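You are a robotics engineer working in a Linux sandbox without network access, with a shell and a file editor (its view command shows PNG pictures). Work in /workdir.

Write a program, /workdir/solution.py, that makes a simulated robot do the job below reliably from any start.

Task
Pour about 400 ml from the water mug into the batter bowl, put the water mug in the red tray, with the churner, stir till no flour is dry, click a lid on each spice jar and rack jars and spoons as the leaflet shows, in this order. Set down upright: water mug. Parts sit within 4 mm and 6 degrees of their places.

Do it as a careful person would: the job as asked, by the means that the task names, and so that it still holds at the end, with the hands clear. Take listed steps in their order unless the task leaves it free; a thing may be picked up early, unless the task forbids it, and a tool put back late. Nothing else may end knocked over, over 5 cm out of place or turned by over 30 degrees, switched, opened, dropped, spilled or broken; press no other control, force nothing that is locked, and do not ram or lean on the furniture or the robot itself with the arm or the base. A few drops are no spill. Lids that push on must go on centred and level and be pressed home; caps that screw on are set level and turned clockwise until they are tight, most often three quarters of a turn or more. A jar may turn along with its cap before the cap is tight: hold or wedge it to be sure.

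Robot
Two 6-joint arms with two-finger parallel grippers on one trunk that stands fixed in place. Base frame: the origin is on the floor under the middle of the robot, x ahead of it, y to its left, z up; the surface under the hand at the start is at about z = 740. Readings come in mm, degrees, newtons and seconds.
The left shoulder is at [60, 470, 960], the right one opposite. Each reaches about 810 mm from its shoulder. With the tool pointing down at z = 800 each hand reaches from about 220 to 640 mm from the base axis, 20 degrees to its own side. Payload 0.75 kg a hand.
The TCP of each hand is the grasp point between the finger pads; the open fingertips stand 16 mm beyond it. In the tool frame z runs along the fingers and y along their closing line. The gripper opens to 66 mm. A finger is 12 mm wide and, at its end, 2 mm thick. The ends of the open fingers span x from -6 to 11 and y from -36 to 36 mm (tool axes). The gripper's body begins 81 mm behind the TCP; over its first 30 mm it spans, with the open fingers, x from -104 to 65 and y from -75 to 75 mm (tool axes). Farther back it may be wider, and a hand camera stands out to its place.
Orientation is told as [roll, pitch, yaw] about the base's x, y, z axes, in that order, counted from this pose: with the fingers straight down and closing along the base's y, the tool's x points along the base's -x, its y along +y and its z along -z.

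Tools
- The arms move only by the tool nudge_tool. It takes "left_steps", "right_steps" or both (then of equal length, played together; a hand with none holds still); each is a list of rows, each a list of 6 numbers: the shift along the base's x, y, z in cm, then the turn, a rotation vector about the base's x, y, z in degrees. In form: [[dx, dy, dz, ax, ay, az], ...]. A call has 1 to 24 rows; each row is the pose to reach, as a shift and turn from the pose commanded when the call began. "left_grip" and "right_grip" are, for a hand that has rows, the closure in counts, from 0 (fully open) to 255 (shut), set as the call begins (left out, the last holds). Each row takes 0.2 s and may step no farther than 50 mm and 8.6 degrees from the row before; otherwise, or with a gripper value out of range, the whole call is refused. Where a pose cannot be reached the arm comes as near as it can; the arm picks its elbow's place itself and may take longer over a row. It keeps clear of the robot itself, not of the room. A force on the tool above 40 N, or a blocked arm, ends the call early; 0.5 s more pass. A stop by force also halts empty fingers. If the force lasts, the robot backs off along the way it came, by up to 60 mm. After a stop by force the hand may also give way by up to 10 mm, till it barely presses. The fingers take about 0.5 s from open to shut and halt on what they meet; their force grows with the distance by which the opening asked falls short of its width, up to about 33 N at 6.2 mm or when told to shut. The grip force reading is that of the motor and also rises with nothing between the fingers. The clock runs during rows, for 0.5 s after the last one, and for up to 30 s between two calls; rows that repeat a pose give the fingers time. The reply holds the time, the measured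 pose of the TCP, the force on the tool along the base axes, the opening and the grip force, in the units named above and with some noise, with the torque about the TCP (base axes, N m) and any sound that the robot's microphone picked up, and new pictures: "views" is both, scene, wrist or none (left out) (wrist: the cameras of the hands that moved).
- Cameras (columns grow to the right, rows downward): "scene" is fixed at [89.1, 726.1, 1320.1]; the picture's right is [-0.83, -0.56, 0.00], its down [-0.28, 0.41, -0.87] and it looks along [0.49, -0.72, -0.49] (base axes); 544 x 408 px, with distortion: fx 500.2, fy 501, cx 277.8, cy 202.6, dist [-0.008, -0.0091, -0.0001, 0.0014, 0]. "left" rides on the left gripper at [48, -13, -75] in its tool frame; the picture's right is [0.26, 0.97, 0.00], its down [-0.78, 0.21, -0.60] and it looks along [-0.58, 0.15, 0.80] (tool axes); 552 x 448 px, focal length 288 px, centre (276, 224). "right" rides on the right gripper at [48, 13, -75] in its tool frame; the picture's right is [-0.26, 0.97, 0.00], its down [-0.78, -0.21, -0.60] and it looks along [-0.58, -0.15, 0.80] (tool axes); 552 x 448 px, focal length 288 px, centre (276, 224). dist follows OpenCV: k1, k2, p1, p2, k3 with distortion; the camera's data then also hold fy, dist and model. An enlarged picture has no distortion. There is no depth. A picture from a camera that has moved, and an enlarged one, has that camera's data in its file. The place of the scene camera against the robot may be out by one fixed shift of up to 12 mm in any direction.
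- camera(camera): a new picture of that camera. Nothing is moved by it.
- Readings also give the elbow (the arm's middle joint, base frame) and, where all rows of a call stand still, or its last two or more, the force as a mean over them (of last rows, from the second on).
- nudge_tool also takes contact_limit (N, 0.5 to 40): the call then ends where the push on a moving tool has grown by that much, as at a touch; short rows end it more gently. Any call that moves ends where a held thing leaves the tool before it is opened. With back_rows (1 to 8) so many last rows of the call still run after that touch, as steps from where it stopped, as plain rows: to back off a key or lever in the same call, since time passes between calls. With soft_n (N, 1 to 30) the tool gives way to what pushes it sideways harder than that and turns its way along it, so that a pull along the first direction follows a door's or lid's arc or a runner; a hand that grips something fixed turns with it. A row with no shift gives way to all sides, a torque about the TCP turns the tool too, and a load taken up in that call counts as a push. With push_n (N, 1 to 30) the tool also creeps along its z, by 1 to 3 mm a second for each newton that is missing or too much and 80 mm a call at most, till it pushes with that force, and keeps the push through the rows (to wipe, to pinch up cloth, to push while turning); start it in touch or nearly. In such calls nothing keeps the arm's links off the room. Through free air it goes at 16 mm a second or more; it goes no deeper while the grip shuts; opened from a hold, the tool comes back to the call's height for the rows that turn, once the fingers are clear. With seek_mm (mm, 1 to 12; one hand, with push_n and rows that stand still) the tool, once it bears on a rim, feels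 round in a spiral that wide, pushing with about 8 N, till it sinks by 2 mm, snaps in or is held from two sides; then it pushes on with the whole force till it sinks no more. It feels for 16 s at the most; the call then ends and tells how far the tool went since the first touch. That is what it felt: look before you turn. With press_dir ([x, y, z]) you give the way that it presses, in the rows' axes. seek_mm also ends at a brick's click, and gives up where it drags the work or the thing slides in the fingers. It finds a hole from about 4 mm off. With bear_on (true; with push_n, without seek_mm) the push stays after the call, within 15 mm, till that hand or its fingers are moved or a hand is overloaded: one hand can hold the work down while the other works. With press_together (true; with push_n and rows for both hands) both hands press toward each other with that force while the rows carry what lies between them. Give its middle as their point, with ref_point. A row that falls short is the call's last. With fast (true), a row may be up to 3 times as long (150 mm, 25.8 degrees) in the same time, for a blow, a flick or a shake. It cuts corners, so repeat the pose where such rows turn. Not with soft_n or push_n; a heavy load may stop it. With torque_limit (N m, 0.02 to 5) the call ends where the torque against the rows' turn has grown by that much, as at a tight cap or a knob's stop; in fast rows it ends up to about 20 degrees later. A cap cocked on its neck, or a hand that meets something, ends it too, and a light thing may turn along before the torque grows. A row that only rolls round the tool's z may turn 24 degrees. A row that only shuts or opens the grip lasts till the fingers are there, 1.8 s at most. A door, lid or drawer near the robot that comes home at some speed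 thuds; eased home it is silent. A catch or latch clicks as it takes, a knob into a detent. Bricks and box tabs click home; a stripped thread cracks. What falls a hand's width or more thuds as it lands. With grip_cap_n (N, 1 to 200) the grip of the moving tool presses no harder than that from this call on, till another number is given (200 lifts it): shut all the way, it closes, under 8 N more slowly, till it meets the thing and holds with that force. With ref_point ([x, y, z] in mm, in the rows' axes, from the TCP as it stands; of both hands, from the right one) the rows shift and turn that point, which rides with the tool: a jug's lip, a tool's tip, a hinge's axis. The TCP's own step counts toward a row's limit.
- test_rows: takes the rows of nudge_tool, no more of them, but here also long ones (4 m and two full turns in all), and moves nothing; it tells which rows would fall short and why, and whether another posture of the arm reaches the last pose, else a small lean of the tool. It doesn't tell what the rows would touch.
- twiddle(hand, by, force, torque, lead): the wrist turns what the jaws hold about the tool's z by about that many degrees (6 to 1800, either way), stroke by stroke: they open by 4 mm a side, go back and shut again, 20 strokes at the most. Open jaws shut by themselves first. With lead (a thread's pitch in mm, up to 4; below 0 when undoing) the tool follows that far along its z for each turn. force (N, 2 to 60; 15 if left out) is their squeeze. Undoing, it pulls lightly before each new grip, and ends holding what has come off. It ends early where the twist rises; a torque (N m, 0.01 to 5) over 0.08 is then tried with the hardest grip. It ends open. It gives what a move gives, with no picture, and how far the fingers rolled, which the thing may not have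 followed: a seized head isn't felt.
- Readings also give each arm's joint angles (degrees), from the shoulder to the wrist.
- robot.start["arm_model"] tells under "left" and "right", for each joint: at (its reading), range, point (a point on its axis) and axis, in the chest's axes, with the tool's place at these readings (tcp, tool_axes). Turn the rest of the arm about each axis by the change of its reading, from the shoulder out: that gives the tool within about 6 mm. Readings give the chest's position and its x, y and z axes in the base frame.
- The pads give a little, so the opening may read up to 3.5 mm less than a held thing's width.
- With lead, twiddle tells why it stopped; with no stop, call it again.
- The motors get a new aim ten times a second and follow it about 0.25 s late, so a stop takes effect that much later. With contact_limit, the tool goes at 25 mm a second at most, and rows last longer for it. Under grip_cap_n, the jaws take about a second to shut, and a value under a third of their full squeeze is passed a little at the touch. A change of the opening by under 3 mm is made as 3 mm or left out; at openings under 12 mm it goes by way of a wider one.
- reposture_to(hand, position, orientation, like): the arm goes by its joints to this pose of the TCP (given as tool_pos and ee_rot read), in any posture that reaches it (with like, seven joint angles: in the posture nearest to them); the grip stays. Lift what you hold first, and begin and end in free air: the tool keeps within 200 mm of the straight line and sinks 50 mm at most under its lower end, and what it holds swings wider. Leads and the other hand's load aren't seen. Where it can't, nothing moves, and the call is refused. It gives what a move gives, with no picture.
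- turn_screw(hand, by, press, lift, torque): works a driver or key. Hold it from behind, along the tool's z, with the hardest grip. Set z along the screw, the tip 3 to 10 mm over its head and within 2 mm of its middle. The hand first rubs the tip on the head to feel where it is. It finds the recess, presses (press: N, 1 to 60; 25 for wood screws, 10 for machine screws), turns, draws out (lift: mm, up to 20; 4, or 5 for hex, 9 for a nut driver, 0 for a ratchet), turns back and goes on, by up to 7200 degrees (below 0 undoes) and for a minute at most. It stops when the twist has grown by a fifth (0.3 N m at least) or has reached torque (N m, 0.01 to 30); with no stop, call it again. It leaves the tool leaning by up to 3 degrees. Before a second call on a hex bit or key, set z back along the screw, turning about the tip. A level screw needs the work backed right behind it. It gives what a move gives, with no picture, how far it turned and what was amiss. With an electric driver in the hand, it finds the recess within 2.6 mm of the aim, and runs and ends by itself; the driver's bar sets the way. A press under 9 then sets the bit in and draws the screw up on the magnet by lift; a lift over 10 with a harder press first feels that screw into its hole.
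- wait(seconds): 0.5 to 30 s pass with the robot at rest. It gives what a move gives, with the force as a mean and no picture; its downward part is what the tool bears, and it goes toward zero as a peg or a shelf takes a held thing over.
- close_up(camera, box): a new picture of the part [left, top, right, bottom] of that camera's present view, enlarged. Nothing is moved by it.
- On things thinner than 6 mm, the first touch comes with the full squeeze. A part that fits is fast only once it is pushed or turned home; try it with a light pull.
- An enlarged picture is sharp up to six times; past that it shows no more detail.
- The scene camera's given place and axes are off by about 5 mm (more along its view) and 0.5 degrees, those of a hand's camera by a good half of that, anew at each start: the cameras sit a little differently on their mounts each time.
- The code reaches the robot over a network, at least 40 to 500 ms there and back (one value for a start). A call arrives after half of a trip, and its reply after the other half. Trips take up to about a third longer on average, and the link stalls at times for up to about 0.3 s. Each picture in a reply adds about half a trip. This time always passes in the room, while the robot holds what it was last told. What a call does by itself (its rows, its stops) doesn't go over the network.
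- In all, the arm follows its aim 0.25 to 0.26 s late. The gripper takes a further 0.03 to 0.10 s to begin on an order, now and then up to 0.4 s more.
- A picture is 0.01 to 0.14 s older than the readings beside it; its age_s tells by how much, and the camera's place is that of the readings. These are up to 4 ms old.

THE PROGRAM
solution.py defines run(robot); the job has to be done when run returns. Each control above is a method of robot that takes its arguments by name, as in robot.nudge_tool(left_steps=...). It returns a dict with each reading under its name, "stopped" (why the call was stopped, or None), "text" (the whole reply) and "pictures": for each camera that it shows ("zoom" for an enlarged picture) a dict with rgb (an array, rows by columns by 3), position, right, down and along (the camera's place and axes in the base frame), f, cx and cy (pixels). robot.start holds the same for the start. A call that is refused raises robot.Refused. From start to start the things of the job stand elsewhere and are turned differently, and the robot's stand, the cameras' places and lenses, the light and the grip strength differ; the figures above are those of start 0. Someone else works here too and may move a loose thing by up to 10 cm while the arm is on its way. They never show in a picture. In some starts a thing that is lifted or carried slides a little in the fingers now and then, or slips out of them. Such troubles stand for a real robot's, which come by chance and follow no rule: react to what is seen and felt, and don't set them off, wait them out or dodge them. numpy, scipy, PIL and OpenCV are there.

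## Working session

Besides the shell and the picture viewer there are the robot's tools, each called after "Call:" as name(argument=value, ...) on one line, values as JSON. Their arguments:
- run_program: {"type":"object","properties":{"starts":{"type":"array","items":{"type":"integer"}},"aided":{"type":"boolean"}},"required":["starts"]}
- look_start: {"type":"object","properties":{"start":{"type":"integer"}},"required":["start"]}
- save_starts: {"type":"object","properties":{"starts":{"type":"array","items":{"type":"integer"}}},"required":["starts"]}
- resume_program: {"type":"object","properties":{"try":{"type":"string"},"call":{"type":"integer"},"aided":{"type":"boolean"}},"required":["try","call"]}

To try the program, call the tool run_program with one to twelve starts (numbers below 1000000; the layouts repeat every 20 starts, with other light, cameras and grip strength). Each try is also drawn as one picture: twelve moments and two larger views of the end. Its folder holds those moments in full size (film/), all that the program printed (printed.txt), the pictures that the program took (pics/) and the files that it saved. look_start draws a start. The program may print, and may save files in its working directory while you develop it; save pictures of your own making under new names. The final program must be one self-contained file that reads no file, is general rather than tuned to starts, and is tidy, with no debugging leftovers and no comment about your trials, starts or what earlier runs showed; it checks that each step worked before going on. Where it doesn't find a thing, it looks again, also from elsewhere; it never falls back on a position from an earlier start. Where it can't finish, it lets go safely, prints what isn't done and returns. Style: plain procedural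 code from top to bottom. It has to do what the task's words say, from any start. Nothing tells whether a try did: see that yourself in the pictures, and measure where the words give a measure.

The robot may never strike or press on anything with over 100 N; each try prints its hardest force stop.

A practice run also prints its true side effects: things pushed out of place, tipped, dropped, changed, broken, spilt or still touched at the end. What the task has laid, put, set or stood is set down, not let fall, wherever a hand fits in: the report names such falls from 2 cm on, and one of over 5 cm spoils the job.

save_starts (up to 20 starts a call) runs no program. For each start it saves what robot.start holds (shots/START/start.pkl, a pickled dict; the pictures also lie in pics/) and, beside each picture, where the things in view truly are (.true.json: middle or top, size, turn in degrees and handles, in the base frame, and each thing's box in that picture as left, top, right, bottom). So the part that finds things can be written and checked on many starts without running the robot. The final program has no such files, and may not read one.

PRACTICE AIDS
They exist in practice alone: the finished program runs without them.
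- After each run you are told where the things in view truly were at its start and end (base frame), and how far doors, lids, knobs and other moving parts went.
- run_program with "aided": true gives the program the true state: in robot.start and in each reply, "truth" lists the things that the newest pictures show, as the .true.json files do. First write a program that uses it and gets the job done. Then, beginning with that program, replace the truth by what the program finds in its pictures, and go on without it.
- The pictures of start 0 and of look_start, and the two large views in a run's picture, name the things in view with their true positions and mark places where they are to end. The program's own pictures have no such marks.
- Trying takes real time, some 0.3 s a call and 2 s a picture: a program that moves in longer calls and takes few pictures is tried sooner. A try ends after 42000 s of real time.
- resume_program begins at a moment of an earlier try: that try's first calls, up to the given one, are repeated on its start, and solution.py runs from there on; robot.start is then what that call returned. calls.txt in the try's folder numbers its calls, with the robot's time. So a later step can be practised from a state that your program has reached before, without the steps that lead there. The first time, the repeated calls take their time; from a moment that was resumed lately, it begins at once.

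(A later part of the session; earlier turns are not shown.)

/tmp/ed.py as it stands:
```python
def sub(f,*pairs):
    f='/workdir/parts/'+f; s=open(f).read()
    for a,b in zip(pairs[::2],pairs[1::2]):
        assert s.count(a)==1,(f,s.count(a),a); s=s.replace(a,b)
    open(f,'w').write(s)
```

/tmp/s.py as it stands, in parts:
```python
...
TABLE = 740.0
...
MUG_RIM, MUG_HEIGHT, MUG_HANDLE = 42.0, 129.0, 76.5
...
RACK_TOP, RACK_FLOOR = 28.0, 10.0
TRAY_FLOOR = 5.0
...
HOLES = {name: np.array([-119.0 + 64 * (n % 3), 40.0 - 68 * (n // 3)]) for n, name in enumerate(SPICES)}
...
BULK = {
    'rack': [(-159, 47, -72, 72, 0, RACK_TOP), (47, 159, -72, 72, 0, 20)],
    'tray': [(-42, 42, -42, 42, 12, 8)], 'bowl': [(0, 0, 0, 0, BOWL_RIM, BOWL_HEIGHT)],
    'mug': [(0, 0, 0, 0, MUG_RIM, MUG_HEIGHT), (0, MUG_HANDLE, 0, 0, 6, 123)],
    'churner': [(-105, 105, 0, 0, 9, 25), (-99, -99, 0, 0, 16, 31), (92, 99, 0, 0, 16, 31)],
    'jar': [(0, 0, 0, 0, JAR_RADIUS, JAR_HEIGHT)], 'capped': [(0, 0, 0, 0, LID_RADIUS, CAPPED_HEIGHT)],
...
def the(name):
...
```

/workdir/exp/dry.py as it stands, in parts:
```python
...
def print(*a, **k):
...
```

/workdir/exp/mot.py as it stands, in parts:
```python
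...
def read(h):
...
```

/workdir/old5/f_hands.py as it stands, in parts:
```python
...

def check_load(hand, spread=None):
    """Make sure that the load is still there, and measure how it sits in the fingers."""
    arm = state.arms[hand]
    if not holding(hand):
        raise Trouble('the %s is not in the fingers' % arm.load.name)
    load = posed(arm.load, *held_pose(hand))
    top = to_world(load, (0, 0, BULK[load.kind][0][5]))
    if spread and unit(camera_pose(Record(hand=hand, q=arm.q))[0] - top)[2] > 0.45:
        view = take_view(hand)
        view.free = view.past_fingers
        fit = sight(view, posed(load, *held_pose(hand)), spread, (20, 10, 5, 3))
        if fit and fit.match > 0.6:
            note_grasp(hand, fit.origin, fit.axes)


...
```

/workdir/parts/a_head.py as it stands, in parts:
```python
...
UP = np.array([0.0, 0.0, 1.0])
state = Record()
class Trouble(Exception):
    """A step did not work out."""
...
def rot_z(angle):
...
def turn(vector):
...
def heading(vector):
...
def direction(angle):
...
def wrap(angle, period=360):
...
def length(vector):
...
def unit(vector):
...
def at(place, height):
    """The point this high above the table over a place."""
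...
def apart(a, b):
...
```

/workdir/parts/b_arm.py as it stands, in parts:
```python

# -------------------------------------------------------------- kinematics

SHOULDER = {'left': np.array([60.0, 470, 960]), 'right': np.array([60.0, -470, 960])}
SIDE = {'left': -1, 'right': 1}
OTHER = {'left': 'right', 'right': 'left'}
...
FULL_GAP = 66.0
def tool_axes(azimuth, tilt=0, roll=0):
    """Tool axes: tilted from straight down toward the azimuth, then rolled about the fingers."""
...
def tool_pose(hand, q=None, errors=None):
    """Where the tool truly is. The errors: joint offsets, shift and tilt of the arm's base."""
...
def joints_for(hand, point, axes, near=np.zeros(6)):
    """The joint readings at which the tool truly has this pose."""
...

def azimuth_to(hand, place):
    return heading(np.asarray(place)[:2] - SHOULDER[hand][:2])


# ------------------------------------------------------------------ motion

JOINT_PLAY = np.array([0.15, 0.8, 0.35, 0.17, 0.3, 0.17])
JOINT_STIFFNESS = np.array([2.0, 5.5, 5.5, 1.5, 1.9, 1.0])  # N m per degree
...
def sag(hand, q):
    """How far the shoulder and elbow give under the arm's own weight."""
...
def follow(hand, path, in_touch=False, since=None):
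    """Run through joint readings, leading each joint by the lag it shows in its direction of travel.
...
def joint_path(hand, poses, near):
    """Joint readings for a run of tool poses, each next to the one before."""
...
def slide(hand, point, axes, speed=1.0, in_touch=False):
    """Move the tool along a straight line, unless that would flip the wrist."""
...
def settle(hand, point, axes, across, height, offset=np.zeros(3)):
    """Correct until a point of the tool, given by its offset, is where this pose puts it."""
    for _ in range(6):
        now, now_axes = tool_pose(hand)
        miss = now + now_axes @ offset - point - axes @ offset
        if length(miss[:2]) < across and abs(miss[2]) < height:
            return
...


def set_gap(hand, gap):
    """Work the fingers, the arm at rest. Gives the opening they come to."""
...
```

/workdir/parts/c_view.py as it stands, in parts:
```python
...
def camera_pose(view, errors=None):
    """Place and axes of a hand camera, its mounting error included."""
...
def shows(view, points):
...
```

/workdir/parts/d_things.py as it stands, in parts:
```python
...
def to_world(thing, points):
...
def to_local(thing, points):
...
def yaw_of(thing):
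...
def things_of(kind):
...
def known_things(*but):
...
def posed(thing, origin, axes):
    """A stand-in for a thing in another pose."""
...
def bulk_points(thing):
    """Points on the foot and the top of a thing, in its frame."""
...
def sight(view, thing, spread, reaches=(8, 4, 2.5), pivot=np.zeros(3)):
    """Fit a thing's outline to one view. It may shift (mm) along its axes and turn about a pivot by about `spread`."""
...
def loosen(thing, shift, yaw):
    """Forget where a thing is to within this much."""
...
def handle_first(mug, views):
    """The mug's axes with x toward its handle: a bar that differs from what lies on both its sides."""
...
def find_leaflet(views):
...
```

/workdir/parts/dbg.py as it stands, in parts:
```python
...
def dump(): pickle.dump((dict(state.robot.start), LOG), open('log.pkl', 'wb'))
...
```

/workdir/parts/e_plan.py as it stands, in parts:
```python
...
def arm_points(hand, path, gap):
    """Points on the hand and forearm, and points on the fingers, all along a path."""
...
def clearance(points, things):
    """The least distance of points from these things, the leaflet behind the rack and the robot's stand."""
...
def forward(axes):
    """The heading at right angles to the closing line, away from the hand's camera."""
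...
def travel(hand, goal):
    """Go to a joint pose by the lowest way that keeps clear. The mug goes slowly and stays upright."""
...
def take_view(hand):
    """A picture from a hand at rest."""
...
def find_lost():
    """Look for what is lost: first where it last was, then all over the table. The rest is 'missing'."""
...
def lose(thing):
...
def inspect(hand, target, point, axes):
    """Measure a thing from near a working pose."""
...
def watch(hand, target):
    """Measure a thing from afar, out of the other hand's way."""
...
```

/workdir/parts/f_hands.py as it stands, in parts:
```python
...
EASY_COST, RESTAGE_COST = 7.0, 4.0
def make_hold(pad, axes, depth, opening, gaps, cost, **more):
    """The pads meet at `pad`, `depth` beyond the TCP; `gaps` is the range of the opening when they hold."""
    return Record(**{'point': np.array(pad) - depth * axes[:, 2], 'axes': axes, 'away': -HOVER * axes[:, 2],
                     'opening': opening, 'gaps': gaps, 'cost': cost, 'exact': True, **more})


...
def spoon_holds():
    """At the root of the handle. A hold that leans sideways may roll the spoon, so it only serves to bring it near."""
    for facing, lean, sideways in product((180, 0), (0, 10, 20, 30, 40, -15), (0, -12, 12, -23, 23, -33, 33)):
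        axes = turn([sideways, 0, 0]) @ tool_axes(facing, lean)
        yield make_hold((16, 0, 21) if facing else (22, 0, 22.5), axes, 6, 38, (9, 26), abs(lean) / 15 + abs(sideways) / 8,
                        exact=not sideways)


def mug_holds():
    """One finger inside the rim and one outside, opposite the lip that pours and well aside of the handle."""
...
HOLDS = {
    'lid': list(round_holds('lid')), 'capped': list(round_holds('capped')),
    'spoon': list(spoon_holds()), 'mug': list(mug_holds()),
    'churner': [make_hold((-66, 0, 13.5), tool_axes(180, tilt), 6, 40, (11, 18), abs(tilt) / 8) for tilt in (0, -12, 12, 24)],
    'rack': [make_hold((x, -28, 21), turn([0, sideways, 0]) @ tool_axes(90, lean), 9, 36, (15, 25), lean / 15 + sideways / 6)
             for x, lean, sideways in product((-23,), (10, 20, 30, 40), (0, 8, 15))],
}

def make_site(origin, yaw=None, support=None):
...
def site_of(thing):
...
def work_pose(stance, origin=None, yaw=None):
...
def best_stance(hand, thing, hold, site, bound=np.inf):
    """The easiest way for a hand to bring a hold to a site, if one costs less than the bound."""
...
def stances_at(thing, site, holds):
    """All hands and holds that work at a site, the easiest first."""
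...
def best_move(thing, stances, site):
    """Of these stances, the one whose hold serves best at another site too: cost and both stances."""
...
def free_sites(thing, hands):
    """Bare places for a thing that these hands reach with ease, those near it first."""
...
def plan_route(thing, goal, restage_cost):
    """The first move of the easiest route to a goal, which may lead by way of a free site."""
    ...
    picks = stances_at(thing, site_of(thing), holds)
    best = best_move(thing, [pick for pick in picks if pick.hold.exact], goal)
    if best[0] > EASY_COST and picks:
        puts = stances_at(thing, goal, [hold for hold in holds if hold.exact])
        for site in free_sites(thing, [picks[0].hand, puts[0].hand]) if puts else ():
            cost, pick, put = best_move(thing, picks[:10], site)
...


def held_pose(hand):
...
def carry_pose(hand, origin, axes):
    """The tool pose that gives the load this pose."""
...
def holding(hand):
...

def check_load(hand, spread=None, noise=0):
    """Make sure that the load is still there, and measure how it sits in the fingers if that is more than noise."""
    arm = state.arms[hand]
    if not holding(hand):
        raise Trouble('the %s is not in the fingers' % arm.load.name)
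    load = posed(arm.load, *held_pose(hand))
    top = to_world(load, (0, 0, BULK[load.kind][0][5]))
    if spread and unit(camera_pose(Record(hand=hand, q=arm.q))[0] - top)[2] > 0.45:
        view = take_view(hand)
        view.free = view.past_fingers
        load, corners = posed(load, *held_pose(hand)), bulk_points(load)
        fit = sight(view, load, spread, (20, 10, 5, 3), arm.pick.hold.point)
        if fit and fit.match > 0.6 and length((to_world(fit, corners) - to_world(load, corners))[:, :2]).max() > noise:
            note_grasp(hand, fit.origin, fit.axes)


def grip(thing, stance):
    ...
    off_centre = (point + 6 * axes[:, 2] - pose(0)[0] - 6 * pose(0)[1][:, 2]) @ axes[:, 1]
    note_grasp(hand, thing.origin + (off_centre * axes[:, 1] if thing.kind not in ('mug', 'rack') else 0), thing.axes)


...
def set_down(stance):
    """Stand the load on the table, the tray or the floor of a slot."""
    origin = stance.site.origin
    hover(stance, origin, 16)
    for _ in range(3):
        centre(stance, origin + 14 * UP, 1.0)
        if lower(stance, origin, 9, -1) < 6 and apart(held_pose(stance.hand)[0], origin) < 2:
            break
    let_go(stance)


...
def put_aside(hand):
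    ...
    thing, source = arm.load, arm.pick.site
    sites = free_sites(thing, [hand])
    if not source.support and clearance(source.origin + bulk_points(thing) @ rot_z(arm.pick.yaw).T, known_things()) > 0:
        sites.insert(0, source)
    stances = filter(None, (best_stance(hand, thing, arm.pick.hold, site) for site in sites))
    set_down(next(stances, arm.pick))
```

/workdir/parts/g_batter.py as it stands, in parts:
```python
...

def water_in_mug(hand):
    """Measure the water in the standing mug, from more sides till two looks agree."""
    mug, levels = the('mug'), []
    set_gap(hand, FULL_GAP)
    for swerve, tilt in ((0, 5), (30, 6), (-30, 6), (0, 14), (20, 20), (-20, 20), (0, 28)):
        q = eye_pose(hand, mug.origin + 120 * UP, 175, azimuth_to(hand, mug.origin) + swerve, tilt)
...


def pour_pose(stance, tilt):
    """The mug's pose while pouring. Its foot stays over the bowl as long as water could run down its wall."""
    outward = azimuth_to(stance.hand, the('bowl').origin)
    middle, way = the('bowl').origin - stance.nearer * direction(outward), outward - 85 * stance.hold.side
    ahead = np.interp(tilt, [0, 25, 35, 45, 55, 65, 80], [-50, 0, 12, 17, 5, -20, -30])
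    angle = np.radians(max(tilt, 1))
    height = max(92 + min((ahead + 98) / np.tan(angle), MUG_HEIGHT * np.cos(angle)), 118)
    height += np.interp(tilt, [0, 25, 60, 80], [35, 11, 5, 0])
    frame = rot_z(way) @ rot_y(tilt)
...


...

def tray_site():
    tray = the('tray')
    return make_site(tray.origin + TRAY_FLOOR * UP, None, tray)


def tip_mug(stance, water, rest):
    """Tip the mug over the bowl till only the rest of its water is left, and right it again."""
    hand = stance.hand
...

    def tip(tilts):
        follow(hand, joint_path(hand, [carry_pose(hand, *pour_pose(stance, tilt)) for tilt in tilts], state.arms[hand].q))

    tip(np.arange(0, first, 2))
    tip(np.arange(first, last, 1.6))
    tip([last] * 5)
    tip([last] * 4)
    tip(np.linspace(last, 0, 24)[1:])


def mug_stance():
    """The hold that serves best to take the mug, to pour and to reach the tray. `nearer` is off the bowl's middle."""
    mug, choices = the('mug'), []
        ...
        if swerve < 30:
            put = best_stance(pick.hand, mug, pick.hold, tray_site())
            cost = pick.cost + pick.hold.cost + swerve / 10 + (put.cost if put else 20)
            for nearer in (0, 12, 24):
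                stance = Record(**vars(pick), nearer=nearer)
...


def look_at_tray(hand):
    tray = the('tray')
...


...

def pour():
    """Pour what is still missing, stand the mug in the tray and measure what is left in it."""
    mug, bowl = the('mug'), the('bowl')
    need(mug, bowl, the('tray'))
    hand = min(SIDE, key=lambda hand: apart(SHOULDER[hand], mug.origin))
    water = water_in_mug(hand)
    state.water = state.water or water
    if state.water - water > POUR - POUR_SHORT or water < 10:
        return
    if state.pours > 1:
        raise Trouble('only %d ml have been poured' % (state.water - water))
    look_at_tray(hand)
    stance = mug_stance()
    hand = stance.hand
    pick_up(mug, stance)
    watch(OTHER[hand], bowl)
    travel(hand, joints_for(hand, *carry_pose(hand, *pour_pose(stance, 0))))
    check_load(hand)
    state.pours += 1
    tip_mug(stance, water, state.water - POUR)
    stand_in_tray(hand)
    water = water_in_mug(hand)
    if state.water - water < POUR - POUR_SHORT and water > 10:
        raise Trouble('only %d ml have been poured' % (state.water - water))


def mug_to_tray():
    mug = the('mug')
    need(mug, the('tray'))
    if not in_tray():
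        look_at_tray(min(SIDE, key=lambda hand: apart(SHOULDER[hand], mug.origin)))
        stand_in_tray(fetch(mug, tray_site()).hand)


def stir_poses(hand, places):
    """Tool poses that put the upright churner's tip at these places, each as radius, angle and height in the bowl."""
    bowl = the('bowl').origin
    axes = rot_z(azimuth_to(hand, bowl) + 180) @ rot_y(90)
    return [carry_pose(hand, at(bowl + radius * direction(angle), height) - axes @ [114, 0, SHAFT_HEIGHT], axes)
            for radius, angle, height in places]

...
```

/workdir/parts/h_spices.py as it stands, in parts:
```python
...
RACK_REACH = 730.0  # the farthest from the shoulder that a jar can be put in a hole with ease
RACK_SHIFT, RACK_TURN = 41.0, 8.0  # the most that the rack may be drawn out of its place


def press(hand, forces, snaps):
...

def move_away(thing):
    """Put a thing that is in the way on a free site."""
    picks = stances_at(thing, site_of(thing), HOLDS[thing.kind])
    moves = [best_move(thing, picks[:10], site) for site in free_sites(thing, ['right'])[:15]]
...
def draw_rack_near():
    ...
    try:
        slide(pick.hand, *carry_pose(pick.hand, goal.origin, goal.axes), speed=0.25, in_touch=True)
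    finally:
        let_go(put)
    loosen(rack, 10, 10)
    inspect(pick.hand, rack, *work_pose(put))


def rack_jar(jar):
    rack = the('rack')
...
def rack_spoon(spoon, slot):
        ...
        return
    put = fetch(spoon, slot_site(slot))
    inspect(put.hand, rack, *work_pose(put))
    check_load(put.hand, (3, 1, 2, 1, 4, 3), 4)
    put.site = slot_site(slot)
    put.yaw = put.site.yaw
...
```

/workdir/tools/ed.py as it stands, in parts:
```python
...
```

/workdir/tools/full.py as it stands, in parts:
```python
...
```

```bash
cd /workdir; cat > /tmp/e1.py <<'E'
exec(open('/workdir/tools/ed.py').read())
sub('b_arm.py',
'''    """Correct until a point of the tool, given by its offset, is where this pose puts it."""
    for _ in range(6):
        now, now_axes = tool_pose(hand)
        miss = now + now_axes @ offset - point - axes @ offset
        if length(miss[:2]) < across and abs(miss[2]) < height:''',
'''    """Correct until a point of the tool, given by its offset, is where this pose puts it. Sticky joints get more leeway."""
    for leeway in (1, 1, 1.2, 1.4, 1.7, 2, 2.3, 2.6):
        now, now_axes = tool_pose(hand)
        miss = now + now_axes @ offset - point - axes @ offset
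        if length(miss[:2]) < leeway * across and abs(miss[2]) < leeway * height:''')
sub('a_head.py',
'''def azimuth_to(hand, place):''' if False else '''# -------------------------------------------------------------- kinematics''','''# -------------------------------------------------------------- kinematics''') if False else None
sub('b_arm.py',
'''def azimuth_to(hand, place):
    return heading(np.asarray(place)[:2] - SHOULDER[hand][:2])
''','''def azimuth_to(hand, place):
    return heading(np.asarray(place)[:2] - SHOULDER[hand][:2])


def nearer_hand(place):
    return min(SIDE, key=lambda hand: apart(SHOULDER[hand], place))
''')
sub('f_hands.py',
'''    """The pads meet at `pad`, `depth` beyond the TCP; `gaps` is the range of the opening when they hold."""''',
'''    """The pads meet at `pad`, `depth` beyond the TCP; `gaps` is the range of the opening when they hold.

    The squeeze drives a tapering thing along its x by `creep`.
    """''',
"""'cost': cost, 'exact': True, **more})""","""'cost': cost, 'creep': 0, **more})""",
'''    """At the root of the handle. A hold that leans sideways may roll the spoon, so it only serves to bring it near."""
    for facing, lean, sideways in product((180, 0), (0, 10, 20, 30, 40, -15), (0, -12, 12, -23, 23, -33, 33)):
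        axes = turn([sideways, 0, 0]) @ tool_axes(facing, lean)
        yield make_hold((16, 0, 21) if facing else (22, 0, 22.5), axes, 6, 38, (9, 26), abs(lean) / 15 + abs(sideways) / 8,
                        exact=not sideways)
''','''    """At the root of the handle, with the fingers level: leaning sideways would roll the spoon."""
    for (facing, pad, creep), lean in product(((180, (16, 0, 21), -1.4), (0, (22, 0, 22.5), -0.6)), (0, 10, 20, 30, 40, -15)):
        yield make_hold(pad, tool_axes(facing, lean), 6, 32, (9, 26), (lean / 16) ** 2, creep=creep)


def rack_holds():
    """At the wall between the first two holes of the front row, with the fingertips just clear of their floors."""
    for lean, sideways in product((10, 20, 30, 40), (0, 8)):
        axes = turn([0, sideways, 0]) @ tool_axes(90, lean)
        yield make_hold((-23, -28, RACK_FLOOR + 2.5 + abs(axes[2]) @ [6, 16, 7]), axes, 9, 31, (14, 25), lean / 15 + sideways / 5)
''',
"""    'spoon': list(spoon_holds()), 'mug': list(mug_holds()),
""","""    'spoon': list(spoon_holds()), 'mug': list(mug_holds()), 'rack': list(rack_holds()),
""",
"""    'rack': [make_hold((x, -28, 21), turn([0, sideways, 0]) @ tool_axes(90, lean), 9, 36, (15, 25), lean / 15 + sideways / 6)
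             for x, lean, sideways in product((-23,), (10, 20, 30, 40), (0, 8, 15))],
""","",
"""    best = best_move(thing, [pick for pick in picks if pick.hold.exact], goal)
    if best[0] > EASY_COST and picks:
        puts = stances_at(thing, goal, [hold for hold in holds if hold.exact])
""","""    best = best_move(thing, picks, goal)
    if picks and best[0] > (EASY_COST if apart(thing.origin, goal.origin) > 20 else 3 * EASY_COST):
        puts = stances_at(thing, goal, holds)
""",
'''def check_load(hand, spread=None, noise=0):
    """Make sure that the load is still there, and measure how it sits in the fingers if that is more than noise."""
    arm = state.arms[hand]
    if not holding(hand):
        raise Trouble('the %s is not in the fingers' % arm.load.name)
    load = posed(arm.load, *held_pose(hand))
    top = to_world(load, (0, 0, BULK[load.kind][0][5]))
    if spread and unit(camera_pose(Record(hand=hand, q=arm.q))[0] - top)[2] > 0.45:
        view = take_view(hand)
        view.free = view.past_fingers
        load, corners = posed(load, *held_pose(hand)), bulk_points(load)
        fit = sight(view, load, spread, (20, 10, 5, 3), arm.pick.hold.point)
        if fit and fit.match > 0.6 and length((to_world(fit, corners) - to_world(load, corners))[:, :2]).max() > noise:
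            note_grasp(hand, fit.origin, fit.axes)
''','''def check_load(hand, spread=None):
    """Make sure that the load is still there. Given a spread, measure how a lid sits in the fingers, if its top shows."""
    arm = state.arms[hand]
    if not holding(hand):
        raise Trouble('the %s is not in the fingers' % arm.load.name)
    eye = to_local(arm.grasp, arm.mount[0])
    if spread and unit(eye - BULK[arm.load.kind][0][5] * UP)[2] > 0.21:
        view = take_view(hand)
        view.free = view.past_fingers
        fit = sight(view, posed(arm.load, *held_pose(hand)), spread, (20, 10, 5, 3), arm.pick.hold.point)
        if fit and fit.match > 0.6:
            note_grasp(hand, fit.origin, fit.axes)
''',
"""    note_grasp(hand, thing.origin + (off_centre * axes[:, 1] if thing.kind not in ('mug', 'rack') else 0), thing.axes)""",
"""    pushed = 0 if thing.kind in ('mug', 'rack') else off_centre * axes[:, 1]
    note_grasp(hand, to_world(thing, (hold.creep, 0, 0)) + pushed, thing.axes)""",
"""    origin = stance.site.origin
    hover(stance, origin, 16)
    for _ in range(3):
        centre(stance, origin + 14 * UP, 1.0)
        if lower(stance, origin, 9, -1) < 6 and apart(held_pose(stance.hand)[0], origin) < 2:
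            break
    let_go(stance)
""","""    origin = aim = stance.site.origin
    hover(stance, origin, 16)
    for _ in range(3):
        centre(stance, aim + 14 * UP, 1.0)
        height = lower(stance, aim, 9, -0.5)
        miss = (held_pose(stance.hand)[0] - origin) * [1, 1, 0]
        if height < 6 and length(miss) < (1.8 if stance.site.support and state.arms[stance.hand].load.kind == 'spoon' else 4):
            break
        aim = aim - 0.6 * miss
    let_go(stance)
""",
"""    sites = free_sites(thing, [hand])
    if not source.support and clearance(source.origin + bulk_points(thing) @ rot_z(arm.pick.yaw).T, known_things()) > 0:
        sites.insert(0, source)
    stances = filter(None, (best_stance(hand, thing, arm.pick.hold, site) for site in sites))
    set_down(next(stances, arm.pick))
""","""    taken = source.support or clearance(source.origin + bulk_points(thing) @ rot_z(arm.pick.yaw).T, known_things()) < -4
    stances = (best_stance(hand, thing, arm.pick.hold, site) for site in (free_sites(thing, [hand]) if taken else ()))
    set_down(next(filter(None, stances), arm.pick))
""")
sub('g_batter.py',
'''    """The hold that serves best to take the mug, to pour and to reach the tray. `nearer` is off the bowl's middle."""''',
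'''    """The hold that serves best to take the mug and to pour. `nearer` is off the bowl's middle."""''',
"""            put = best_stance(pick.hand, mug, pick.hold, tray_site())
            cost = pick.cost + pick.hold.cost + swerve / 10 + (put.cost if put else 20)
""","""            cost = pick.cost + pick.hold.cost + swerve / 10
""")
s=open('/workdir/parts/g_batter.py').read()
a=s.index('def look_at_tray'); b=s.index('def stir_poses')
s=s[:a]+'''def pour():
    """Pour what is still missing, set the mug down and measure what is left in it."""
    mug, bowl = the('mug'), the('bowl')
    need(mug, bowl)
    water = water_in_mug()
    state.water = state.water or water
    while state.water - water < POUR - POUR_SHORT and water > 10:
        if state.pours > 1:
            raise Trouble('only %d ml have been poured' % (state.water - water))
        stance = mug_stance()
        hand = stance.hand
        pick_up(mug, stance)
        watch(OTHER[hand], bowl)
        travel(hand, joints_for(hand, *carry_pose(hand, *pour_pose(stance, 0))))
        check_load(hand)
        state.pours += 1
        tip_mug(stance, water, state.water - POUR)
        check_load(hand)
        put_aside(hand)
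        water = water_in_mug()


def in_tray():
    return abs(to_local(the('tray'), the('mug').origin)[:2]).max() < 10


def look_at_tray():
    tray = the('tray')
    hand = nearer_hand(tray.origin)
    inspect(hand, tray, at(tray.origin, 90), tool_axes(azimuth_to(hand, tray.origin), 30))


def mug_to_tray():
    mug, tray = the('mug'), the('tray')
    need(mug, tray)
    if not in_tray():
        look_at_tray()
        put = fetch(mug, make_site(tray.origin + TRAY_FLOOR * UP, None, tray))
        set_down(put)
        inspect(put.hand, mug, *work_pose(put))
        look_at_tray()
    if not in_tray():
        raise Trouble('the mug is off the middle of the tray')


'''+s[b:]
open('/workdir/parts/g_batter.py','w').write(s)
sub('g_batter.py',
'''def tray_site():
    tray = the('tray')
    return make_site(tray.origin + TRAY_FLOOR * UP, None, tray)


''','',
'''def water_in_mug(hand):''','''def water_in_mug():''',
"""    mug, levels = the('mug'), []
""","""    mug, levels = the('mug'), []
    hand = nearer_hand(mug.origin)
""")
sub('h_spices.py',
'''def move_away(thing):
    """Put a thing that is in the way on a free site."""
''','''def pick_cost(spoon, angle):
    """How hard a spoon is to take after a turn about its foot. A handle toward the arm is best."""
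    foot = to_world(spoon, SPOON_FOOT)
    site = make_site(foot + rot_z(angle) @ (spoon.origin - foot), yaw_of(spoon) + angle)
    costs = [stance.cost + stance.hold.cost for stance in stances_at(spoon, site, HOLDS['spoon'])]
    return min(costs + [20]) + abs(wrap(site.yaw - 180 - azimuth_to(nearer_hand(foot), foot))) / 90


def push_path(spoon, angle):
    """The joint path on which the tips of the shut fingers turn a spoon about its foot, if there is room for one."""
    foot = to_world(spoon, SPOON_FOOT)
    hand = nearer_hand(foot)
    angles = np.linspace(-38 * np.sign(angle), angle - 19 * np.sign(angle), 9)
    tips = [at(foot + 66 * direction(yaw_of(spoon) + a), 15) for a in angles]
    tips = [tips[0] + height * UP for height in (50, 30, 12)] + tips + [tips[-1] + height * UP for height in (20, 50)]
    for tilt in range(10, 60, 8):
        axes = tool_axes(azimuth_to(hand, foot), tilt)
        path = [joints_for(hand, tip - 16 * axes[:, 2], axes) for tip in tips]
        if max(map(strain, path)) < 1.5 and clearance(np.concatenate(arm_points(hand, path, 0)), known_things(spoon)) > 5:
            return path


def turn_within_reach(spoon):
    """Push the handle of a far spoon round, where that makes it much easier to take."""
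    hand = nearer_hand(spoon.origin)
    for _ in range(0 if spoon.support else 3):
        angles = [angle for angle in (-70, -50, -30, 30, 50, 70) if push_path(spoon, angle)]
        angle = min(angles + [0], key=lambda angle: pick_cost(spoon, angle) + (3 if angle else 0))
        if pick_cost(spoon, 0) > 20 and angles:
            angle = min(angles, key=lambda angle: pick_cost(spoon, angle))
        if not angle:
            return
        path = push_path(spoon, angle)
        set_gap(hand, FULL_GAP)
        inspect(hand, spoon, *tool_pose(hand, path[7]))
        path = push_path(spoon, angle) or path
        set_gap(hand, 0)
        travel(hand, path[0])
        follow(hand, path[1:])
        spoon.status = 'lost'
        find_lost()
        need(spoon)


def move_away(thing):
    """Put a thing that is in the way on a free site."""
    if thing.kind == 'spoon':
        turn_within_reach(thing)
''',
"""RACK_SHIFT, RACK_TURN = 41.0, 8.0  # the most that the rack may be drawn out of its place
""","""RACK_SHIFT, RACK_TURN = 41.0, 8.0  # the most that the rack may be drawn out of its place
SPOON_FOOT = np.array([-30.0, 0, 0])
""",
"""    try:
        slide(pick.hand, *carry_pose(pick.hand, goal.origin, goal.axes), speed=0.25, in_touch=True)
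    finally:
        let_go(put)
    loosen(rack, 10, 10)
""","""    try:
        slide(pick.hand, *carry_pose(pick.hand, goal.origin, goal.axes), speed=0.25, in_touch=True)
    except Trouble:
        let_go(put)
        lose(rack)
    let_go(put)
    loosen(rack, 10, 10)
""",
"""    put = fetch(spoon, slot_site(slot))
    inspect(put.hand, rack, *work_pose(put))
    check_load(put.hand, (3, 1, 2, 1, 4, 3), 4)
""","""    turn_within_reach(spoon)
    put = fetch(spoon, slot_site(slot))
    inspect(put.hand, rack, *work_pose(put))
""")
E
python /tmp/e1.py; cat >> tools/full.py <<'E'
RUNS={**{s-20:'021_start%d'%s for s in range(30,40)},**{s:'020_start%d'%s for s in (1,2,3,4,5,7,8,9)}}
def surveyed(run):
    """state right after the survey, with the present perception (cached)"""
    import os
    f='/tmp/sv_%s.pkl'%run
    if not os.path.exists(f):
        n=ck(run+'/ck_%d'%cks(run)[1]); V=list(logviews(run,range(1,n+1)).values()); T=state.things; state.things=[]; find_leaflet(V); state.things=T
        m=the('mug'); m.axes=handle_first(m,V); pickle.dump(vars(state),open(f,'wb'))
    vars(state).update(pickle.load(open(f,'rb')))
def S(s): return '%s tilt%d sw%d c%.1f r%d' % (s.hand[0], np.degrees(np.arccos(-s.hold.axes[2, 2])) + .5, wrap(forward(work_pose(s)[1]) - azimuth_to(s.hand, s.site.origin)), s.cost, apart(s.site.origin, SHOULDER[s.hand])) if s else None
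E
cat > /tmp/b.py <<'E'
exec(open('/workdir/tools/full.py').read())
for L in sorted(RUNS):
    surveyed(RUNS[L]); mug=the('mug'); t=time.time()
    st=mug_stance(); h=st.hand; hold=st.hold
    tl=np.arange(0,84,3.); poses=[pour_pose(st,x) for x in tl]
    path=np.array(joint_path(h,[(o+a@hold.point,a@hold.axes) for o,a in poses],np.zeros(6)))
    T=np.array([sag(h,q)[1]/.15+(3.6+min(450,water_kept(max(x,5)))*.0098)*apart(o+a@[0,0,60],SHOULDER[h])/1000 for q,(o,a),x in zip(path,poses,tl)])
    dq=np.diff(path[:,1]); lift=-dq[(dq<0)&(T[1:]>13.2)].sum()
    tr=the('tray'); p,q=plan_route(mug,make_site(tr.origin+5*UP,None,tr),4)
    print(L,S(st),'near',st.nearer,'side',hold.side,'Tmax %.1f Tend %.1f lift>13.2: %.1f deg'%(T.max(),T[-1],lift),'| tray',S(p),S(q),q.site.support is tr,'%.0fs'%(time.time()-t))
E
python /tmp/b.py 2>&1 | grep -v -i warn
```

```text
1 l tilt31 sw-5 c0.0 r432 near 12 side -1 Tmax 14.2 Tend 12.0 lift>13.2: 1.9 deg | tray l tilt14 sw-5 c0.0 r432 l tilt14 sw-8 c0.0 r607 True 2s
2 l tilt50 sw12 c0.7 r472 near 0 side 1 Tmax 15.0 Tend 12.5 lift>13.2: 1.5 deg | tray l tilt14 sw2 c0.0 r472 l tilt14 sw32 c0.6 r629 True 1s
3 l tilt26 sw1 c0.0 r460 near 12 side 1 Tmax 13.8 Tend 11.8 lift>13.2: 1.8 deg | tray l tilt36 sw1 c0.7 r460 l tilt36 sw16 c1.3 r707 True 2s
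4 l tilt26 sw1 c0.0 r449 near 0 side 1 Tmax 13.5 Tend 11.7 lift>13.2: 1.6 deg | tray l tilt14 sw-8 c0.0 r449 l tilt14 sw-32 c0.5 r632 True 2s
5 l tilt36 sw3 c0.0 r509 near 24 side 1 Tmax 14.3 Tend 12.1 lift>13.2: 1.6 deg | tray l tilt31 sw3 c0.0 r509 l tilt31 sw16 c0.8 r685 True 2s
7 l tilt31 sw-4 c0.0 r451 near 0 side -1 Tmax 14.3 Tend 12.2 lift>13.2: 1.9 deg | tray l tilt26 sw-4 c0.0 r451 l tilt26 sw-8 c0.0 r658 True 2s
8 l tilt26 sw-1 c0.0 r457 near 0 side -1 Tmax 14.0 Tend 12.0 lift>13.2: 2.0 deg | tray l tilt31 sw-1 c0.0 r457 l tilt31 sw-16 c0.1 r677 True 2s
9 l tilt26 sw2 c0.0 r480 near 12 side 1 Tmax 13.7 Tend 11.7 lift>13.2: 1.9 deg | tray l tilt31 sw2 c0.1 r480 l tilt31 sw15 c1.0 r683 True 2s
10 l tilt31 sw3 c0.0 r512 near 0 side 1 Tmax 13.9 Tend 11.9 lift>13.2: 1.5 deg | tray l tilt20 sw3 c0.0 r512 l tilt20 sw16 c0.0 r646 True 2s
11 l tilt20 sw-2 c0.0 r456 near 12 side 1 Tmax 13.5 Tend 11.7 lift>13.2: 1.8 deg | tray l tilt14 sw-2 c0.0 r456 l tilt14 sw0 c0.0 r591 True 2s
12 l tilt20 sw-8 c0.0 r430 near 0 side -1 Tmax 13.6 Tend 11.7 lift>13.2: 1.9 deg | tray l tilt14 sw-8 c0.0 r430 l tilt14 sw0 c0.0 r570 True 2s
13 l tilt26 sw1 c0.0 r442 near 0 side -1 Tmax 13.7 Tend 11.8 lift>13.2: 1.6 deg | tray l tilt20 sw11 c0.0 r442 l tilt20 sw24 c0.1 r639 True 2s
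14 l tilt42 sw0 c2.7 r497 near 24 side 1 Tmax 14.6 Tend 12.3 lift>13.2: 1.7 deg | tray l tilt31 sw9 c0.0 r497 l tilt31 sw16 c0.9 r686 True 1s
15 l tilt20 sw-3 c0.0 r476 near 0 side 1 Tmax 13.6 Tend 11.8 lift>13.2: 1.8 deg | tray l tilt14 sw-13 c0.0 r476 l tilt14 sw-16 c0.0 r622 True 2s
16 l tilt36 sw-5 c0.7 r447 near 24 side 1 Tmax 14.3 Tend 12.2 lift>13.2: 1.3 deg | tray l tilt42 sw-125 c1.6 r447 l tilt42 sw-16 c1.1 r722 True 3s
17 l tilt31 sw1 c0.2 r414 near 0 side -1 Tmax 14.0 Tend 12.0 lift>13.2: 1.5 deg | tray l tilt20 sw-8 c0.0 r414 l tilt20 sw-24 c0.6 r652 True 2s
18 l tilt31 sw-6 c0.0 r412 near 0 side -1 Tmax 14.2 Tend 12.1 lift>13.2: 1.8 deg | tray l tilt14 sw-6 c0.0 r412 l tilt14 sw-16 c0.0 r615 True 2s
19 l tilt31 sw-4 c0.2 r530 near 0 side 1 Tmax 13.9 Tend 11.9 lift>13.2: 1.7 deg | tray l tilt36 sw5 c0.0 r530 l tilt36 sw16 c0.6 r701 True 2s
```

```bash
cd /workdir; cat > /tmp/b.py <<'E'
exec(open('/workdir/tools/full.py').read())
np.set_printoptions(precision=1)
for L in (1,2,11,14):
    surveyed(RUNS[L]); mug=the('mug'); t=time.time()
    st=mug_stance(); h=st.hand; hold=st.hold
    tl=np.arange(0,84,6.); poses=[pour_pose(st,x) for x in tl]
    path=np.array(joint_path(h,[(o+a@hold.point,a@hold.axes) for o,a in poses],np.zeros(6)))
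    T=np.array([sag(h,q)[1]/.15+(3.6+min(450,water_kept(max(x,5)))*.0098)*apart(o+a@[0,0,60],SHOULDER[h])/1000 for q,(o,a),x in zip(path,poses,tl)])
    print(L,'bowl r',apart(the('bowl').origin,SHOULDER[h])); print(' q2',path[:,1]); print(' q3',path[:,2]); print(' T ',T)
    print(' lip',np.array([(o+a@hold.lip@[MUG_RIM,0,MUG_HEIGHT])[2]-TABLE for o,a in poses]))
print(tl)
E
python /tmp/b.py 2>&1 | grep -v -i warn; for s in 31 32 34 38; do grep -a -m1 -B1 'TEXT stopped' runs/021_start$s/dbg.txt | cut -c1-200; done; ls runs/015_start1 | head -20
```

```text
1 bowl r 662.1933252457321
 q2 [42.9 41.8 41.1 41.  41.5 42.4 43.7 45.2 46.7 48.1 50.1 52.4 55.1 57.2]
 q3 [42.9 44.8 46.4 47.7 48.5 48.5 48.2 48.1 48.5 49.6 52.5 54.2 53.6 52.6]
 T  [14.2 14.1 14.1 14.  14.1 14.1 14.1 14.  13.8 13.6 13.2 12.8 12.5 12.2]
 lip [256.  249.5 241.7 232.4 221.8 213.9 205.5 196.  185.4 173.7 149.3 129.9 120.  118.5]
2 bowl r 705.6291518921253
 q2 [46.3 45.4 44.9 44.8 45.3 46.  47.  48.3 49.6 50.8 52.8 54.9 57.1 58.7]
 q3 [45.3 46.7 47.9 48.8 49.4 49.2 48.8 48.6 48.8 49.6 51.8 52.9 52.4 51.5]
 T  [15.  14.9 14.9 14.9 14.9 14.9 14.9 14.7 14.5 14.2 13.9 13.4 13.  12.7]
 lip [256.  249.5 241.7 232.4 221.8 213.9 205.5 196.  185.4 173.7 149.3 129.9 120.  118.5]
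11 bowl r 616.0458586826146
 q2 [39.8 38.6 38.1 38.  38.6 39.7 41.1 42.8 44.4 46.  48.1 50.5 53.3 55.7]
 q3 [45.4 47.2 48.8 49.9 50.7 50.6 50.2 50.  50.5 51.6 54.7 56.4 55.8 54.7]
 T  [13.5 13.4 13.3 13.3 13.4 13.4 13.4 13.3 13.2 13.  12.7 12.3 12.  11.8]
 lip [256.  249.5 241.7 232.4 221.8 213.9 205.5 196.  185.4 173.7 149.3 129.9 120.  118.5]
14 bowl r 708.6783473480758
 q2 [45.2 44.1 43.6 43.5 44.  44.8 46.  47.4 48.8 50.1 52.1 54.3 56.7 58.5]
 q3 [43.3 45.  46.4 47.4 48.1 48.  47.6 47.4 47.7 48.6 51.2 52.6 52.  51. ]
 T  [14.6 14.6 14.6 14.5 14.6 14.6 14.6 14.4 14.2 14.  13.6 13.2 12.8 12.5]
 lip [256.  249.5 241.7 232.4 221.8 213.9 205.5 196.  185.4 173.7 149.3 129.9 120.  118.5]
[ 0.  6. 12. 18. 24. 30. 36. 42. 48. 54. 60. 66. 72. 78.]
[85] PUT mug l tilt20 sw0 c0.0 r590
[87] TEXT stopped in row 8 (left hand): the force on the tool passed its limit at 40 N (the readings are from after the stop); the commanded pose is now the measured one
[89] PUT mug l tilt20 sw8 c0.0 r570
[91] TEXT stopped in row 7 (left hand): the force on the tool passed its limit at 40 N (the readings are from after the stop); the commanded pose is now the measured one
[103]   lower 9 -1 [ 2.1  3.   4.7 -0.7 -0.7] -> [-1.6 -3.4  7.1  0.5  0.8] [ 8.5 -0.8 -5.6]
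[110] TEXT stopped in row 2 (left hand): the force on the tool passed its limit at 40 N (the readings are from after the stop); the commanded pose is now the measured one
[84] PUT mug l tilt31 sw0 c0.0 r616
[86] TEXT stopped in row 13 (left hand): the force on the tool passed its limit at 40 N (the readings are from after the stop); the commanded pose is now the measured one
calls.txt
ck_poured.pkl
dbg.txt
film
film.png
log.pkl
p60.png
p76_0.png
p76_1.png
p76_2.png
pics
printed.txt
solution.py
```

```bash
cd /workdir; python - <<'E'
exec(open('/workdir/tools/ed.py').read())
sub('g_batter.py',"""    height += np.interp(tilt, [0, 25, 60, 80], [35, 11, 5, 0])""","""    height += np.interp(tilt, [0, 12, 25, 60, 80], [56, 30, 11, 5, 0])""",
'''    """The mug's pose while pouring. Its foot stays over the bowl as long as water could run down its wall."""''',
'''    """The mug's pose while pouring. Its foot stays over the bowl as long as water could run down its wall.

    It starts high and only sinks, as the shoulder can hold the full mug this far out but not lift it.
    """''')
E
cat > /tmp/b.py <<'E'
exec(open('/workdir/tools/full.py').read())
np.set_printoptions(precision=1)
for L in (2,14,5,16):
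    surveyed(RUNS[L]); mug=the('mug'); print(L,'bowl',the('bowl').origin,apart(the('bowl').origin,SHOULDER['left']),'mug',mug.origin,yaw_of(mug)-azimuth_to('left',mug.origin))
    seen=set()
    for pick in stances_at(mug, site_of(mug), HOLDS['mug']):
        sw=wrap(forward(work_pose(pick)[1]) - azimuth_to(pick.hand, mug.origin)); k=(S(pick).split()[1],pick.hold.side)
        if abs(sw)<30 and k not in seen and k[0] in('tilt31','tilt36','tilt42','tilt50'):
            seen.add(k); o=[]
            for n in (0,12,24,36):
                st=Record(**vars(pick),nearer=n); hold=st.hold
                path=np.array(joint_path('left',[(o_+a@hold.point,a@hold.axes) for o_,a in [pour_pose(st,x) for x in np.linspace(0,88,14)]],np.zeros(6)))
                o.append('%.1f(q3 %d q2 %d)'%(pour_strain(st,88),path[:,2].min(),path[:,1].max()))
            print('  ',S(pick),pick.hold.side,*o)
    st=mug_stance(); hold=st.hold; print(S(st),st.nearer,np.array(joint_path('left',[(o_+a@hold.point,a@hold.axes) for o_,a in [pour_pose(st,x) for x in np.arange(0,40,4)]],np.zeros(6)))[:,1])
E
python /tmp/b.py 2>&1 | grep -v -i warn
```

```text
2 bowl [632.5  57.5 740. ] 705.6291518921253 mug [498.5 295.4 740. ] -152.29193280166209
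   l tilt31 sw2 c0.0 r472 1 inf(q3 11 q2 80) inf(q3 11 q2 80) inf(q3 11 q2 80) inf(q3 11 q2 71)
   l tilt31 sw-7 c0.0 r472 -1 inf(q3 11 q2 80) inf(q3 11 q2 80) inf(q3 11 q2 80) inf(q3 11 q2 72)
   l tilt36 sw2 c0.1 r472 1 inf(q3 11 q2 80) inf(q3 11 q2 76) inf(q3 11 q2 68) 1.9(q3 31 q2 64)
   l tilt36 sw-7 c0.1 r472 -1 inf(q3 11 q2 80) inf(q3 11 q2 79) inf(q3 11 q2 69) 1.7(q3 32 q2 64)
   l tilt50 sw12 c0.7 r472 1 0.6(q3 41 q2 61) 0.0(q3 48 q2 58) 0.0(q3 54 q2 56) 0.0(q3 59 q2 53)
   l tilt42 sw22 c3.1 r472 -1 inf(q3 11 q2 71) 2.1(q3 30 q2 66) 0.7(q3 40 q2 62) 0.0(q3 47 q2 59)
   l tilt42 sw22 c3.8 r472 1 inf(q3 11 q2 70) 2.3(q3 28 q2 65) 0.8(q3 39 q2 61) 0.0(q3 46 q2 58)
   l tilt50 sw2 c2.7 r472 -1 0.4(q3 42 q2 62) 0.0(q3 49 q2 59) 0.0(q3 55 q2 56) 0.0(q3 60 q2 53)
l tilt50 sw12 c0.7 r472 0 [46.3 45.6 45.1 44.8 44.7 44.9 45.3 45.7 46.3 47. ]
14 bowl [645.  70. 740.] 708.6783473480758 mug [514.5 266.5 740. ] 144.12224785078874
   l tilt31 sw9 c0.0 r497 1 inf(q3 11 q2 80) inf(q3 11 q2 80) inf(q3 11 q2 80) inf(q3 11 q2 72)
   l tilt31 sw-10 c0.1 r497 -1 inf(q3 11 q2 80) inf(q3 11 q2 80) inf(q3 11 q2 80) inf(q3 11 q2 72)
   l tilt36 sw9 c0.2 r497 1 inf(q3 11 q2 80) inf(q3 11 q2 80) inf(q3 11 q2 69) 2.2(q3 29 q2 64)
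   l tilt36 sw-10 c0.3 r497 -1 inf(q3 11 q2 80) inf(q3 11 q2 80) inf(q3 11 q2 69) 2.0(q3 31 q2 64)
   l tilt42 sw-20 c2.6 r497 1 inf(q3 11 q2 71) 2.6(q3 26 q2 66) 1.0(q3 38 q2 62) 0.0(q3 46 q2 58)
   l tilt42 sw-10 c3.2 r497 -1 inf(q3 11 q2 72) 2.4(q3 28 q2 66) 0.8(q3 39 q2 62) 0.0(q3 46 q2 59)
l tilt42 sw0 c2.7 r497 24 [45.7 44.7 44.  43.6 43.5 43.6 44.  44.5 45.2 46. ]
5 bowl [605.  55. 740.] 685.0182479321263 mug [506.7 225.4 740. ] 148.7023223526666
   l tilt31 sw3 c0.0 r509 1 inf(q3 10 q2 80) inf(q3 10 q2 72) 3.3(q3 21 q2 66) 1.4(q3 35 q2 62)
   l tilt31 sw-6 c0.0 r509 -1 inf(q3 10 q2 80) inf(q3 10 q2 72) 3.2(q3 22 q2 66) 1.4(q3 35 q2 62)
   l tilt36 sw3 c0.0 r509 1 inf(q3 10 q2 69) 2.1(q3 30 q2 64) 0.7(q3 40 q2 61) 0.0(q3 47 q2 58)
   l tilt36 sw-6 c0.0 r509 -1 inf(q3 10 q2 69) 2.0(q3 30 q2 64) 0.7(q3 40 q2 61) 0.0(q3 47 q2 58)
   l tilt42 sw-6 c2.2 r509 1 0.9(q3 38 q2 62) 0.0(q3 46 q2 59) 0.0(q3 52 q2 56) 0.0(q3 58 q2 53)
   l tilt42 sw-6 c2.8 r509 -1 0.9(q3 38 q2 62) 0.0(q3 46 q2 59) 0.0(q3 52 q2 56) 0.0(q3 58 q2 54)
l tilt36 sw3 c0.0 r509 24 [43.2 42.3 41.6 41.2 41.1 41.3 41.7 42.3 43.  43.9]
16 bowl [570.   12.5 740. ] 685.1322864965568 mug [479.4 312.7 740. ] 29.56198630129428
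   l tilt31 sw4 c0.0 r447 1 inf(q3 11 q2 80) inf(q3 11 q2 73) inf(q3 22 q2 67) 1.3(q3 35 q2 63)
   l tilt31 sw4 c0.5 r447 -1 inf(q3 11 q2 80) inf(q3 11 q2 71) inf(q3 17 q2 66) 1.6(q3 33 q2 62)
   l tilt36 sw-5 c0.7 r447 1 inf(q3 11 q2 70) 2.0(q3 31 q2 65) 0.6(q3 40 q2 62) 0.0(q3 48 q2 58)
   l tilt36 sw4 c1.3 r447 -1 inf(q3 11 q2 69) 2.4(q3 28 q2 64) 0.8(q3 39 q2 61) 0.0(q3 46 q2 58)
   l tilt42 sw-25 c2.9 r447 1 0.8(q3 39 q2 63) 0.0(q3 46 q2 59) 0.0(q3 53 q2 57) 0.0(q3 58 q2 54)
   l tilt50 sw14 c0.6 r447 1 0.0(q3 54 q2 56) 0.0(q3 59 q2 54) 0.0(q3 64 q2 52) 0.0(q3 69 q2 50)
   l tilt50 sw4 c0.7 r447 -1 0.0(q3 53 q2 56) 0.0(q3 58 q2 53) 0.0(q3 63 q2 51) 0.0(q3 68 q2 49)
   l tilt42 sw24 c3.7 r447 -1 1.1(q3 37 q2 62) 0.0(q3 45 q2 59) 0.0(q3 51 q2 56) 0.0(q3 57 q2 53)
l tilt36 sw-5 c0.7 r447 24 [43.2 42.3 41.7 41.4 41.4 41.6 42.1 42.8 43.6 44.5]
```

```bash
cd /workdir; python - <<'E'
exec(open('/workdir/tools/ed.py').read())
sub('g_batter.py',"""    height += np.interp(tilt, [0, 12, 25, 60, 80], [56, 30, 11, 5, 0])""","""    height += np.interp(tilt, [0, 25, 60, 80], [30, 11, 5, 0])""",
'''    """The mug's pose while pouring. Its foot stays over the bowl as long as water could run down its wall.

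    It starts high and only sinks, as the shoulder can hold the full mug this far out but not lift it.
    """''','''    """The mug's pose while pouring. Its foot stays over the bowl as long as water could run down its wall."""''',
'''    """Tip the mug over the bowl till only the rest of its water is left, and right it again."""''',
'''    """Bring the mug over the bowl, tip it till only the rest of its water is left, and right it again."""''',
"""    def tip(tilts):
        follow(hand, joint_path(hand, [carry_pose(hand, *pour_pose(stance, tilt)) for tilt in tilts], state.arms[hand].q))

    tip(np.arange(0, first, 2))
    tip(np.arange(first, last, 1.6))
    tip([last] * 5)
    tip([last] * 4)
    tip(np.linspace(last, 0, 24)[1:])
""","""    def path(tilts):
        return joint_path(hand, [carry_pose(hand, *pour_pose(stance, tilt)) for tilt in tilts], state.arms[hand].q)

    # This far out the shoulder can hold the full mug but not lift it, so it only sinks.
    start = np.array(path(np.arange(0, first, 2)))
    start[:, 1] = np.minimum.accumulate(start[::-1, 1])[::-1]
    travel(hand, start[0])
    check_load(hand)
    state.pours += 1
    follow(hand, start)
    for tilts in (np.arange(first, last, 1.6), [last] * 5, [last] * 4, np.linspace(last, 0, 24)[1:]):
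        follow(hand, path(tilts))
    check_load(hand)
""",
"""        hand = stance.hand
        pick_up(mug, stance)
        watch(OTHER[hand], bowl)
        travel(hand, joints_for(hand, *carry_pose(hand, *pour_pose(stance, 0))))
        check_load(hand)
        state.pours += 1
        tip_mug(stance, water, state.water - POUR)
        check_load(hand)
        put_aside(hand)
""","""        pick_up(mug, stance)
        watch(OTHER[stance.hand], bowl)
        tip_mug(stance, water, state.water - POUR)
        put_aside(stance.hand)
""")
E
cat > /tmp/b.py <<'E'
exec(open('/workdir/tools/full.py').read())
np.set_printoptions(precision=1)
for L in sorted(RUNS):
    surveyed(RUNS[L]); rack=the('rack'); t=time.time()
    o=[]
    for j in things_of('jar'):
        g=make_site(j.origin+LID_SEAT*UP,None,j); p=stances_at(the('lid 1'),g,HOLDS['lid'])
        if not p or p[0].hold.cost>2.5 or p[0].cost>2: o.append('JAR %s %s'%(j.name,S(p[0]) if p else None))
    for j in things_of('lid'):
        p=stances_at(j,site_of(j),HOLDS['lid'])
        if not p or p[0].hold.cost>2.5 or p[0].cost>2: o.append('%s %s'%(j.name,S(p[0]) if p else None))
    for j in things_of('lid'): j.status='used'
    for j in things_of('jar'): j.kind='capped'
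    ex=apart(farthest_hole(rack),SHOULDER['right'])-RACK_REACH
    if ex>=8:
        p=stances_at(rack,site_of(rack),HOLDS['rack']); o.append('RACK %d %s'%(ex,p and S(p[0])))
    for j in things_of('capped'): j.origin=rack_site(HOLES[j.name]).origin; j.support=rack
    for sp in things_of('spoon'):
        s='r%d psi%d c%.1f'%(apart(sp.origin,SHOULDER['right']),wrap(yaw_of(sp)-180-azimuth_to('right',sp.origin)),pick_cost(sp,0))
        for _ in range(3):
            angles = [angle for angle in (-70, -50, -30, 30, 50, 70) if push_path(sp, angle)]
            angle = min(angles + [0], key=lambda angle: pick_cost(sp, angle) + (3 if angle else 0))
            if pick_cost(sp, 0) > 20 and angles: angle = min(angles, key=lambda angle: pick_cost(sp, angle))
            if not angle: break
            foot=to_world(sp,SPOON_FOOT); sp.origin=foot+rot_z(angle)@(sp.origin-foot); sp.axes=rot_z(angle)@sp.axes; s+=' >%d c%.1f'%(angle,pick_cost(sp,0))
        if '>' in s or pick_cost(sp,0)>5: o.append(s)
    print(L,' | '.join(o),'%.0fs'%(time.time()-t))
E
python /tmp/b.py 2>&1 | grep -v -i warn
```

```text
1  2s
2 JAR cumin r tilt35 sw0 c0.0 r692 | RACK 46 r tilt30 sw-19 c0.8 r692 2s
3 RACK 57 [] | r647 psi73 c20.8 >-50 c1.8 | r559 psi59 c8.5 3s
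4 RACK 22 r tilt20 sw-31 c2.5 r651 | r593 psi85 c4.6 >-30 c0.8 | r515 psi93 c5.1 2s
5 r639 psi89 c21.0 >-70 c0.6 2s
7  2s
8 JAR mustard r tilt42 sw0 c0.0 r703 | RACK 14 r tilt20 sw-27 c0.3 r648 3s
9 RACK 13 r tilt20 sw-24 c0.2 r651 | r688 psi50 c20.5 >30 c20.9 2s
10  2s
11 RACK 54 r tilt31 sw-33 c1.8 r681 | r661 psi164 c8.2 2s
12 RACK 48 r tilt31 sw-30 c1.9 r679 | r628 psi-133 c6.0 >70 c1.5 2s
13 RACK 32 r tilt30 sw-25 c0.5 r669 | r651 psi87 c20.9 >-70 c0.6 2s
14 r644 psi-68 c20.7 >70 c0.4 2s
15 RACK 50 r tilt31 sw-38 c1.5 r672 | r683 psi23 c5.7 2s
16 r597 psi88 c20.9 >-70 c0.2 2s
17 JAR cumin r tilt35 sw0 c0.6 r700 | r661 psi173 c6.9 2s
18 RACK 9 r tilt20 sw-22 c0.2 r651 | r634 psi74 c20.8 >-30 c2.2 2s
19 lid 6 r tilt28 sw0 c1.2 r656 | RACK 54 [] 2s
```

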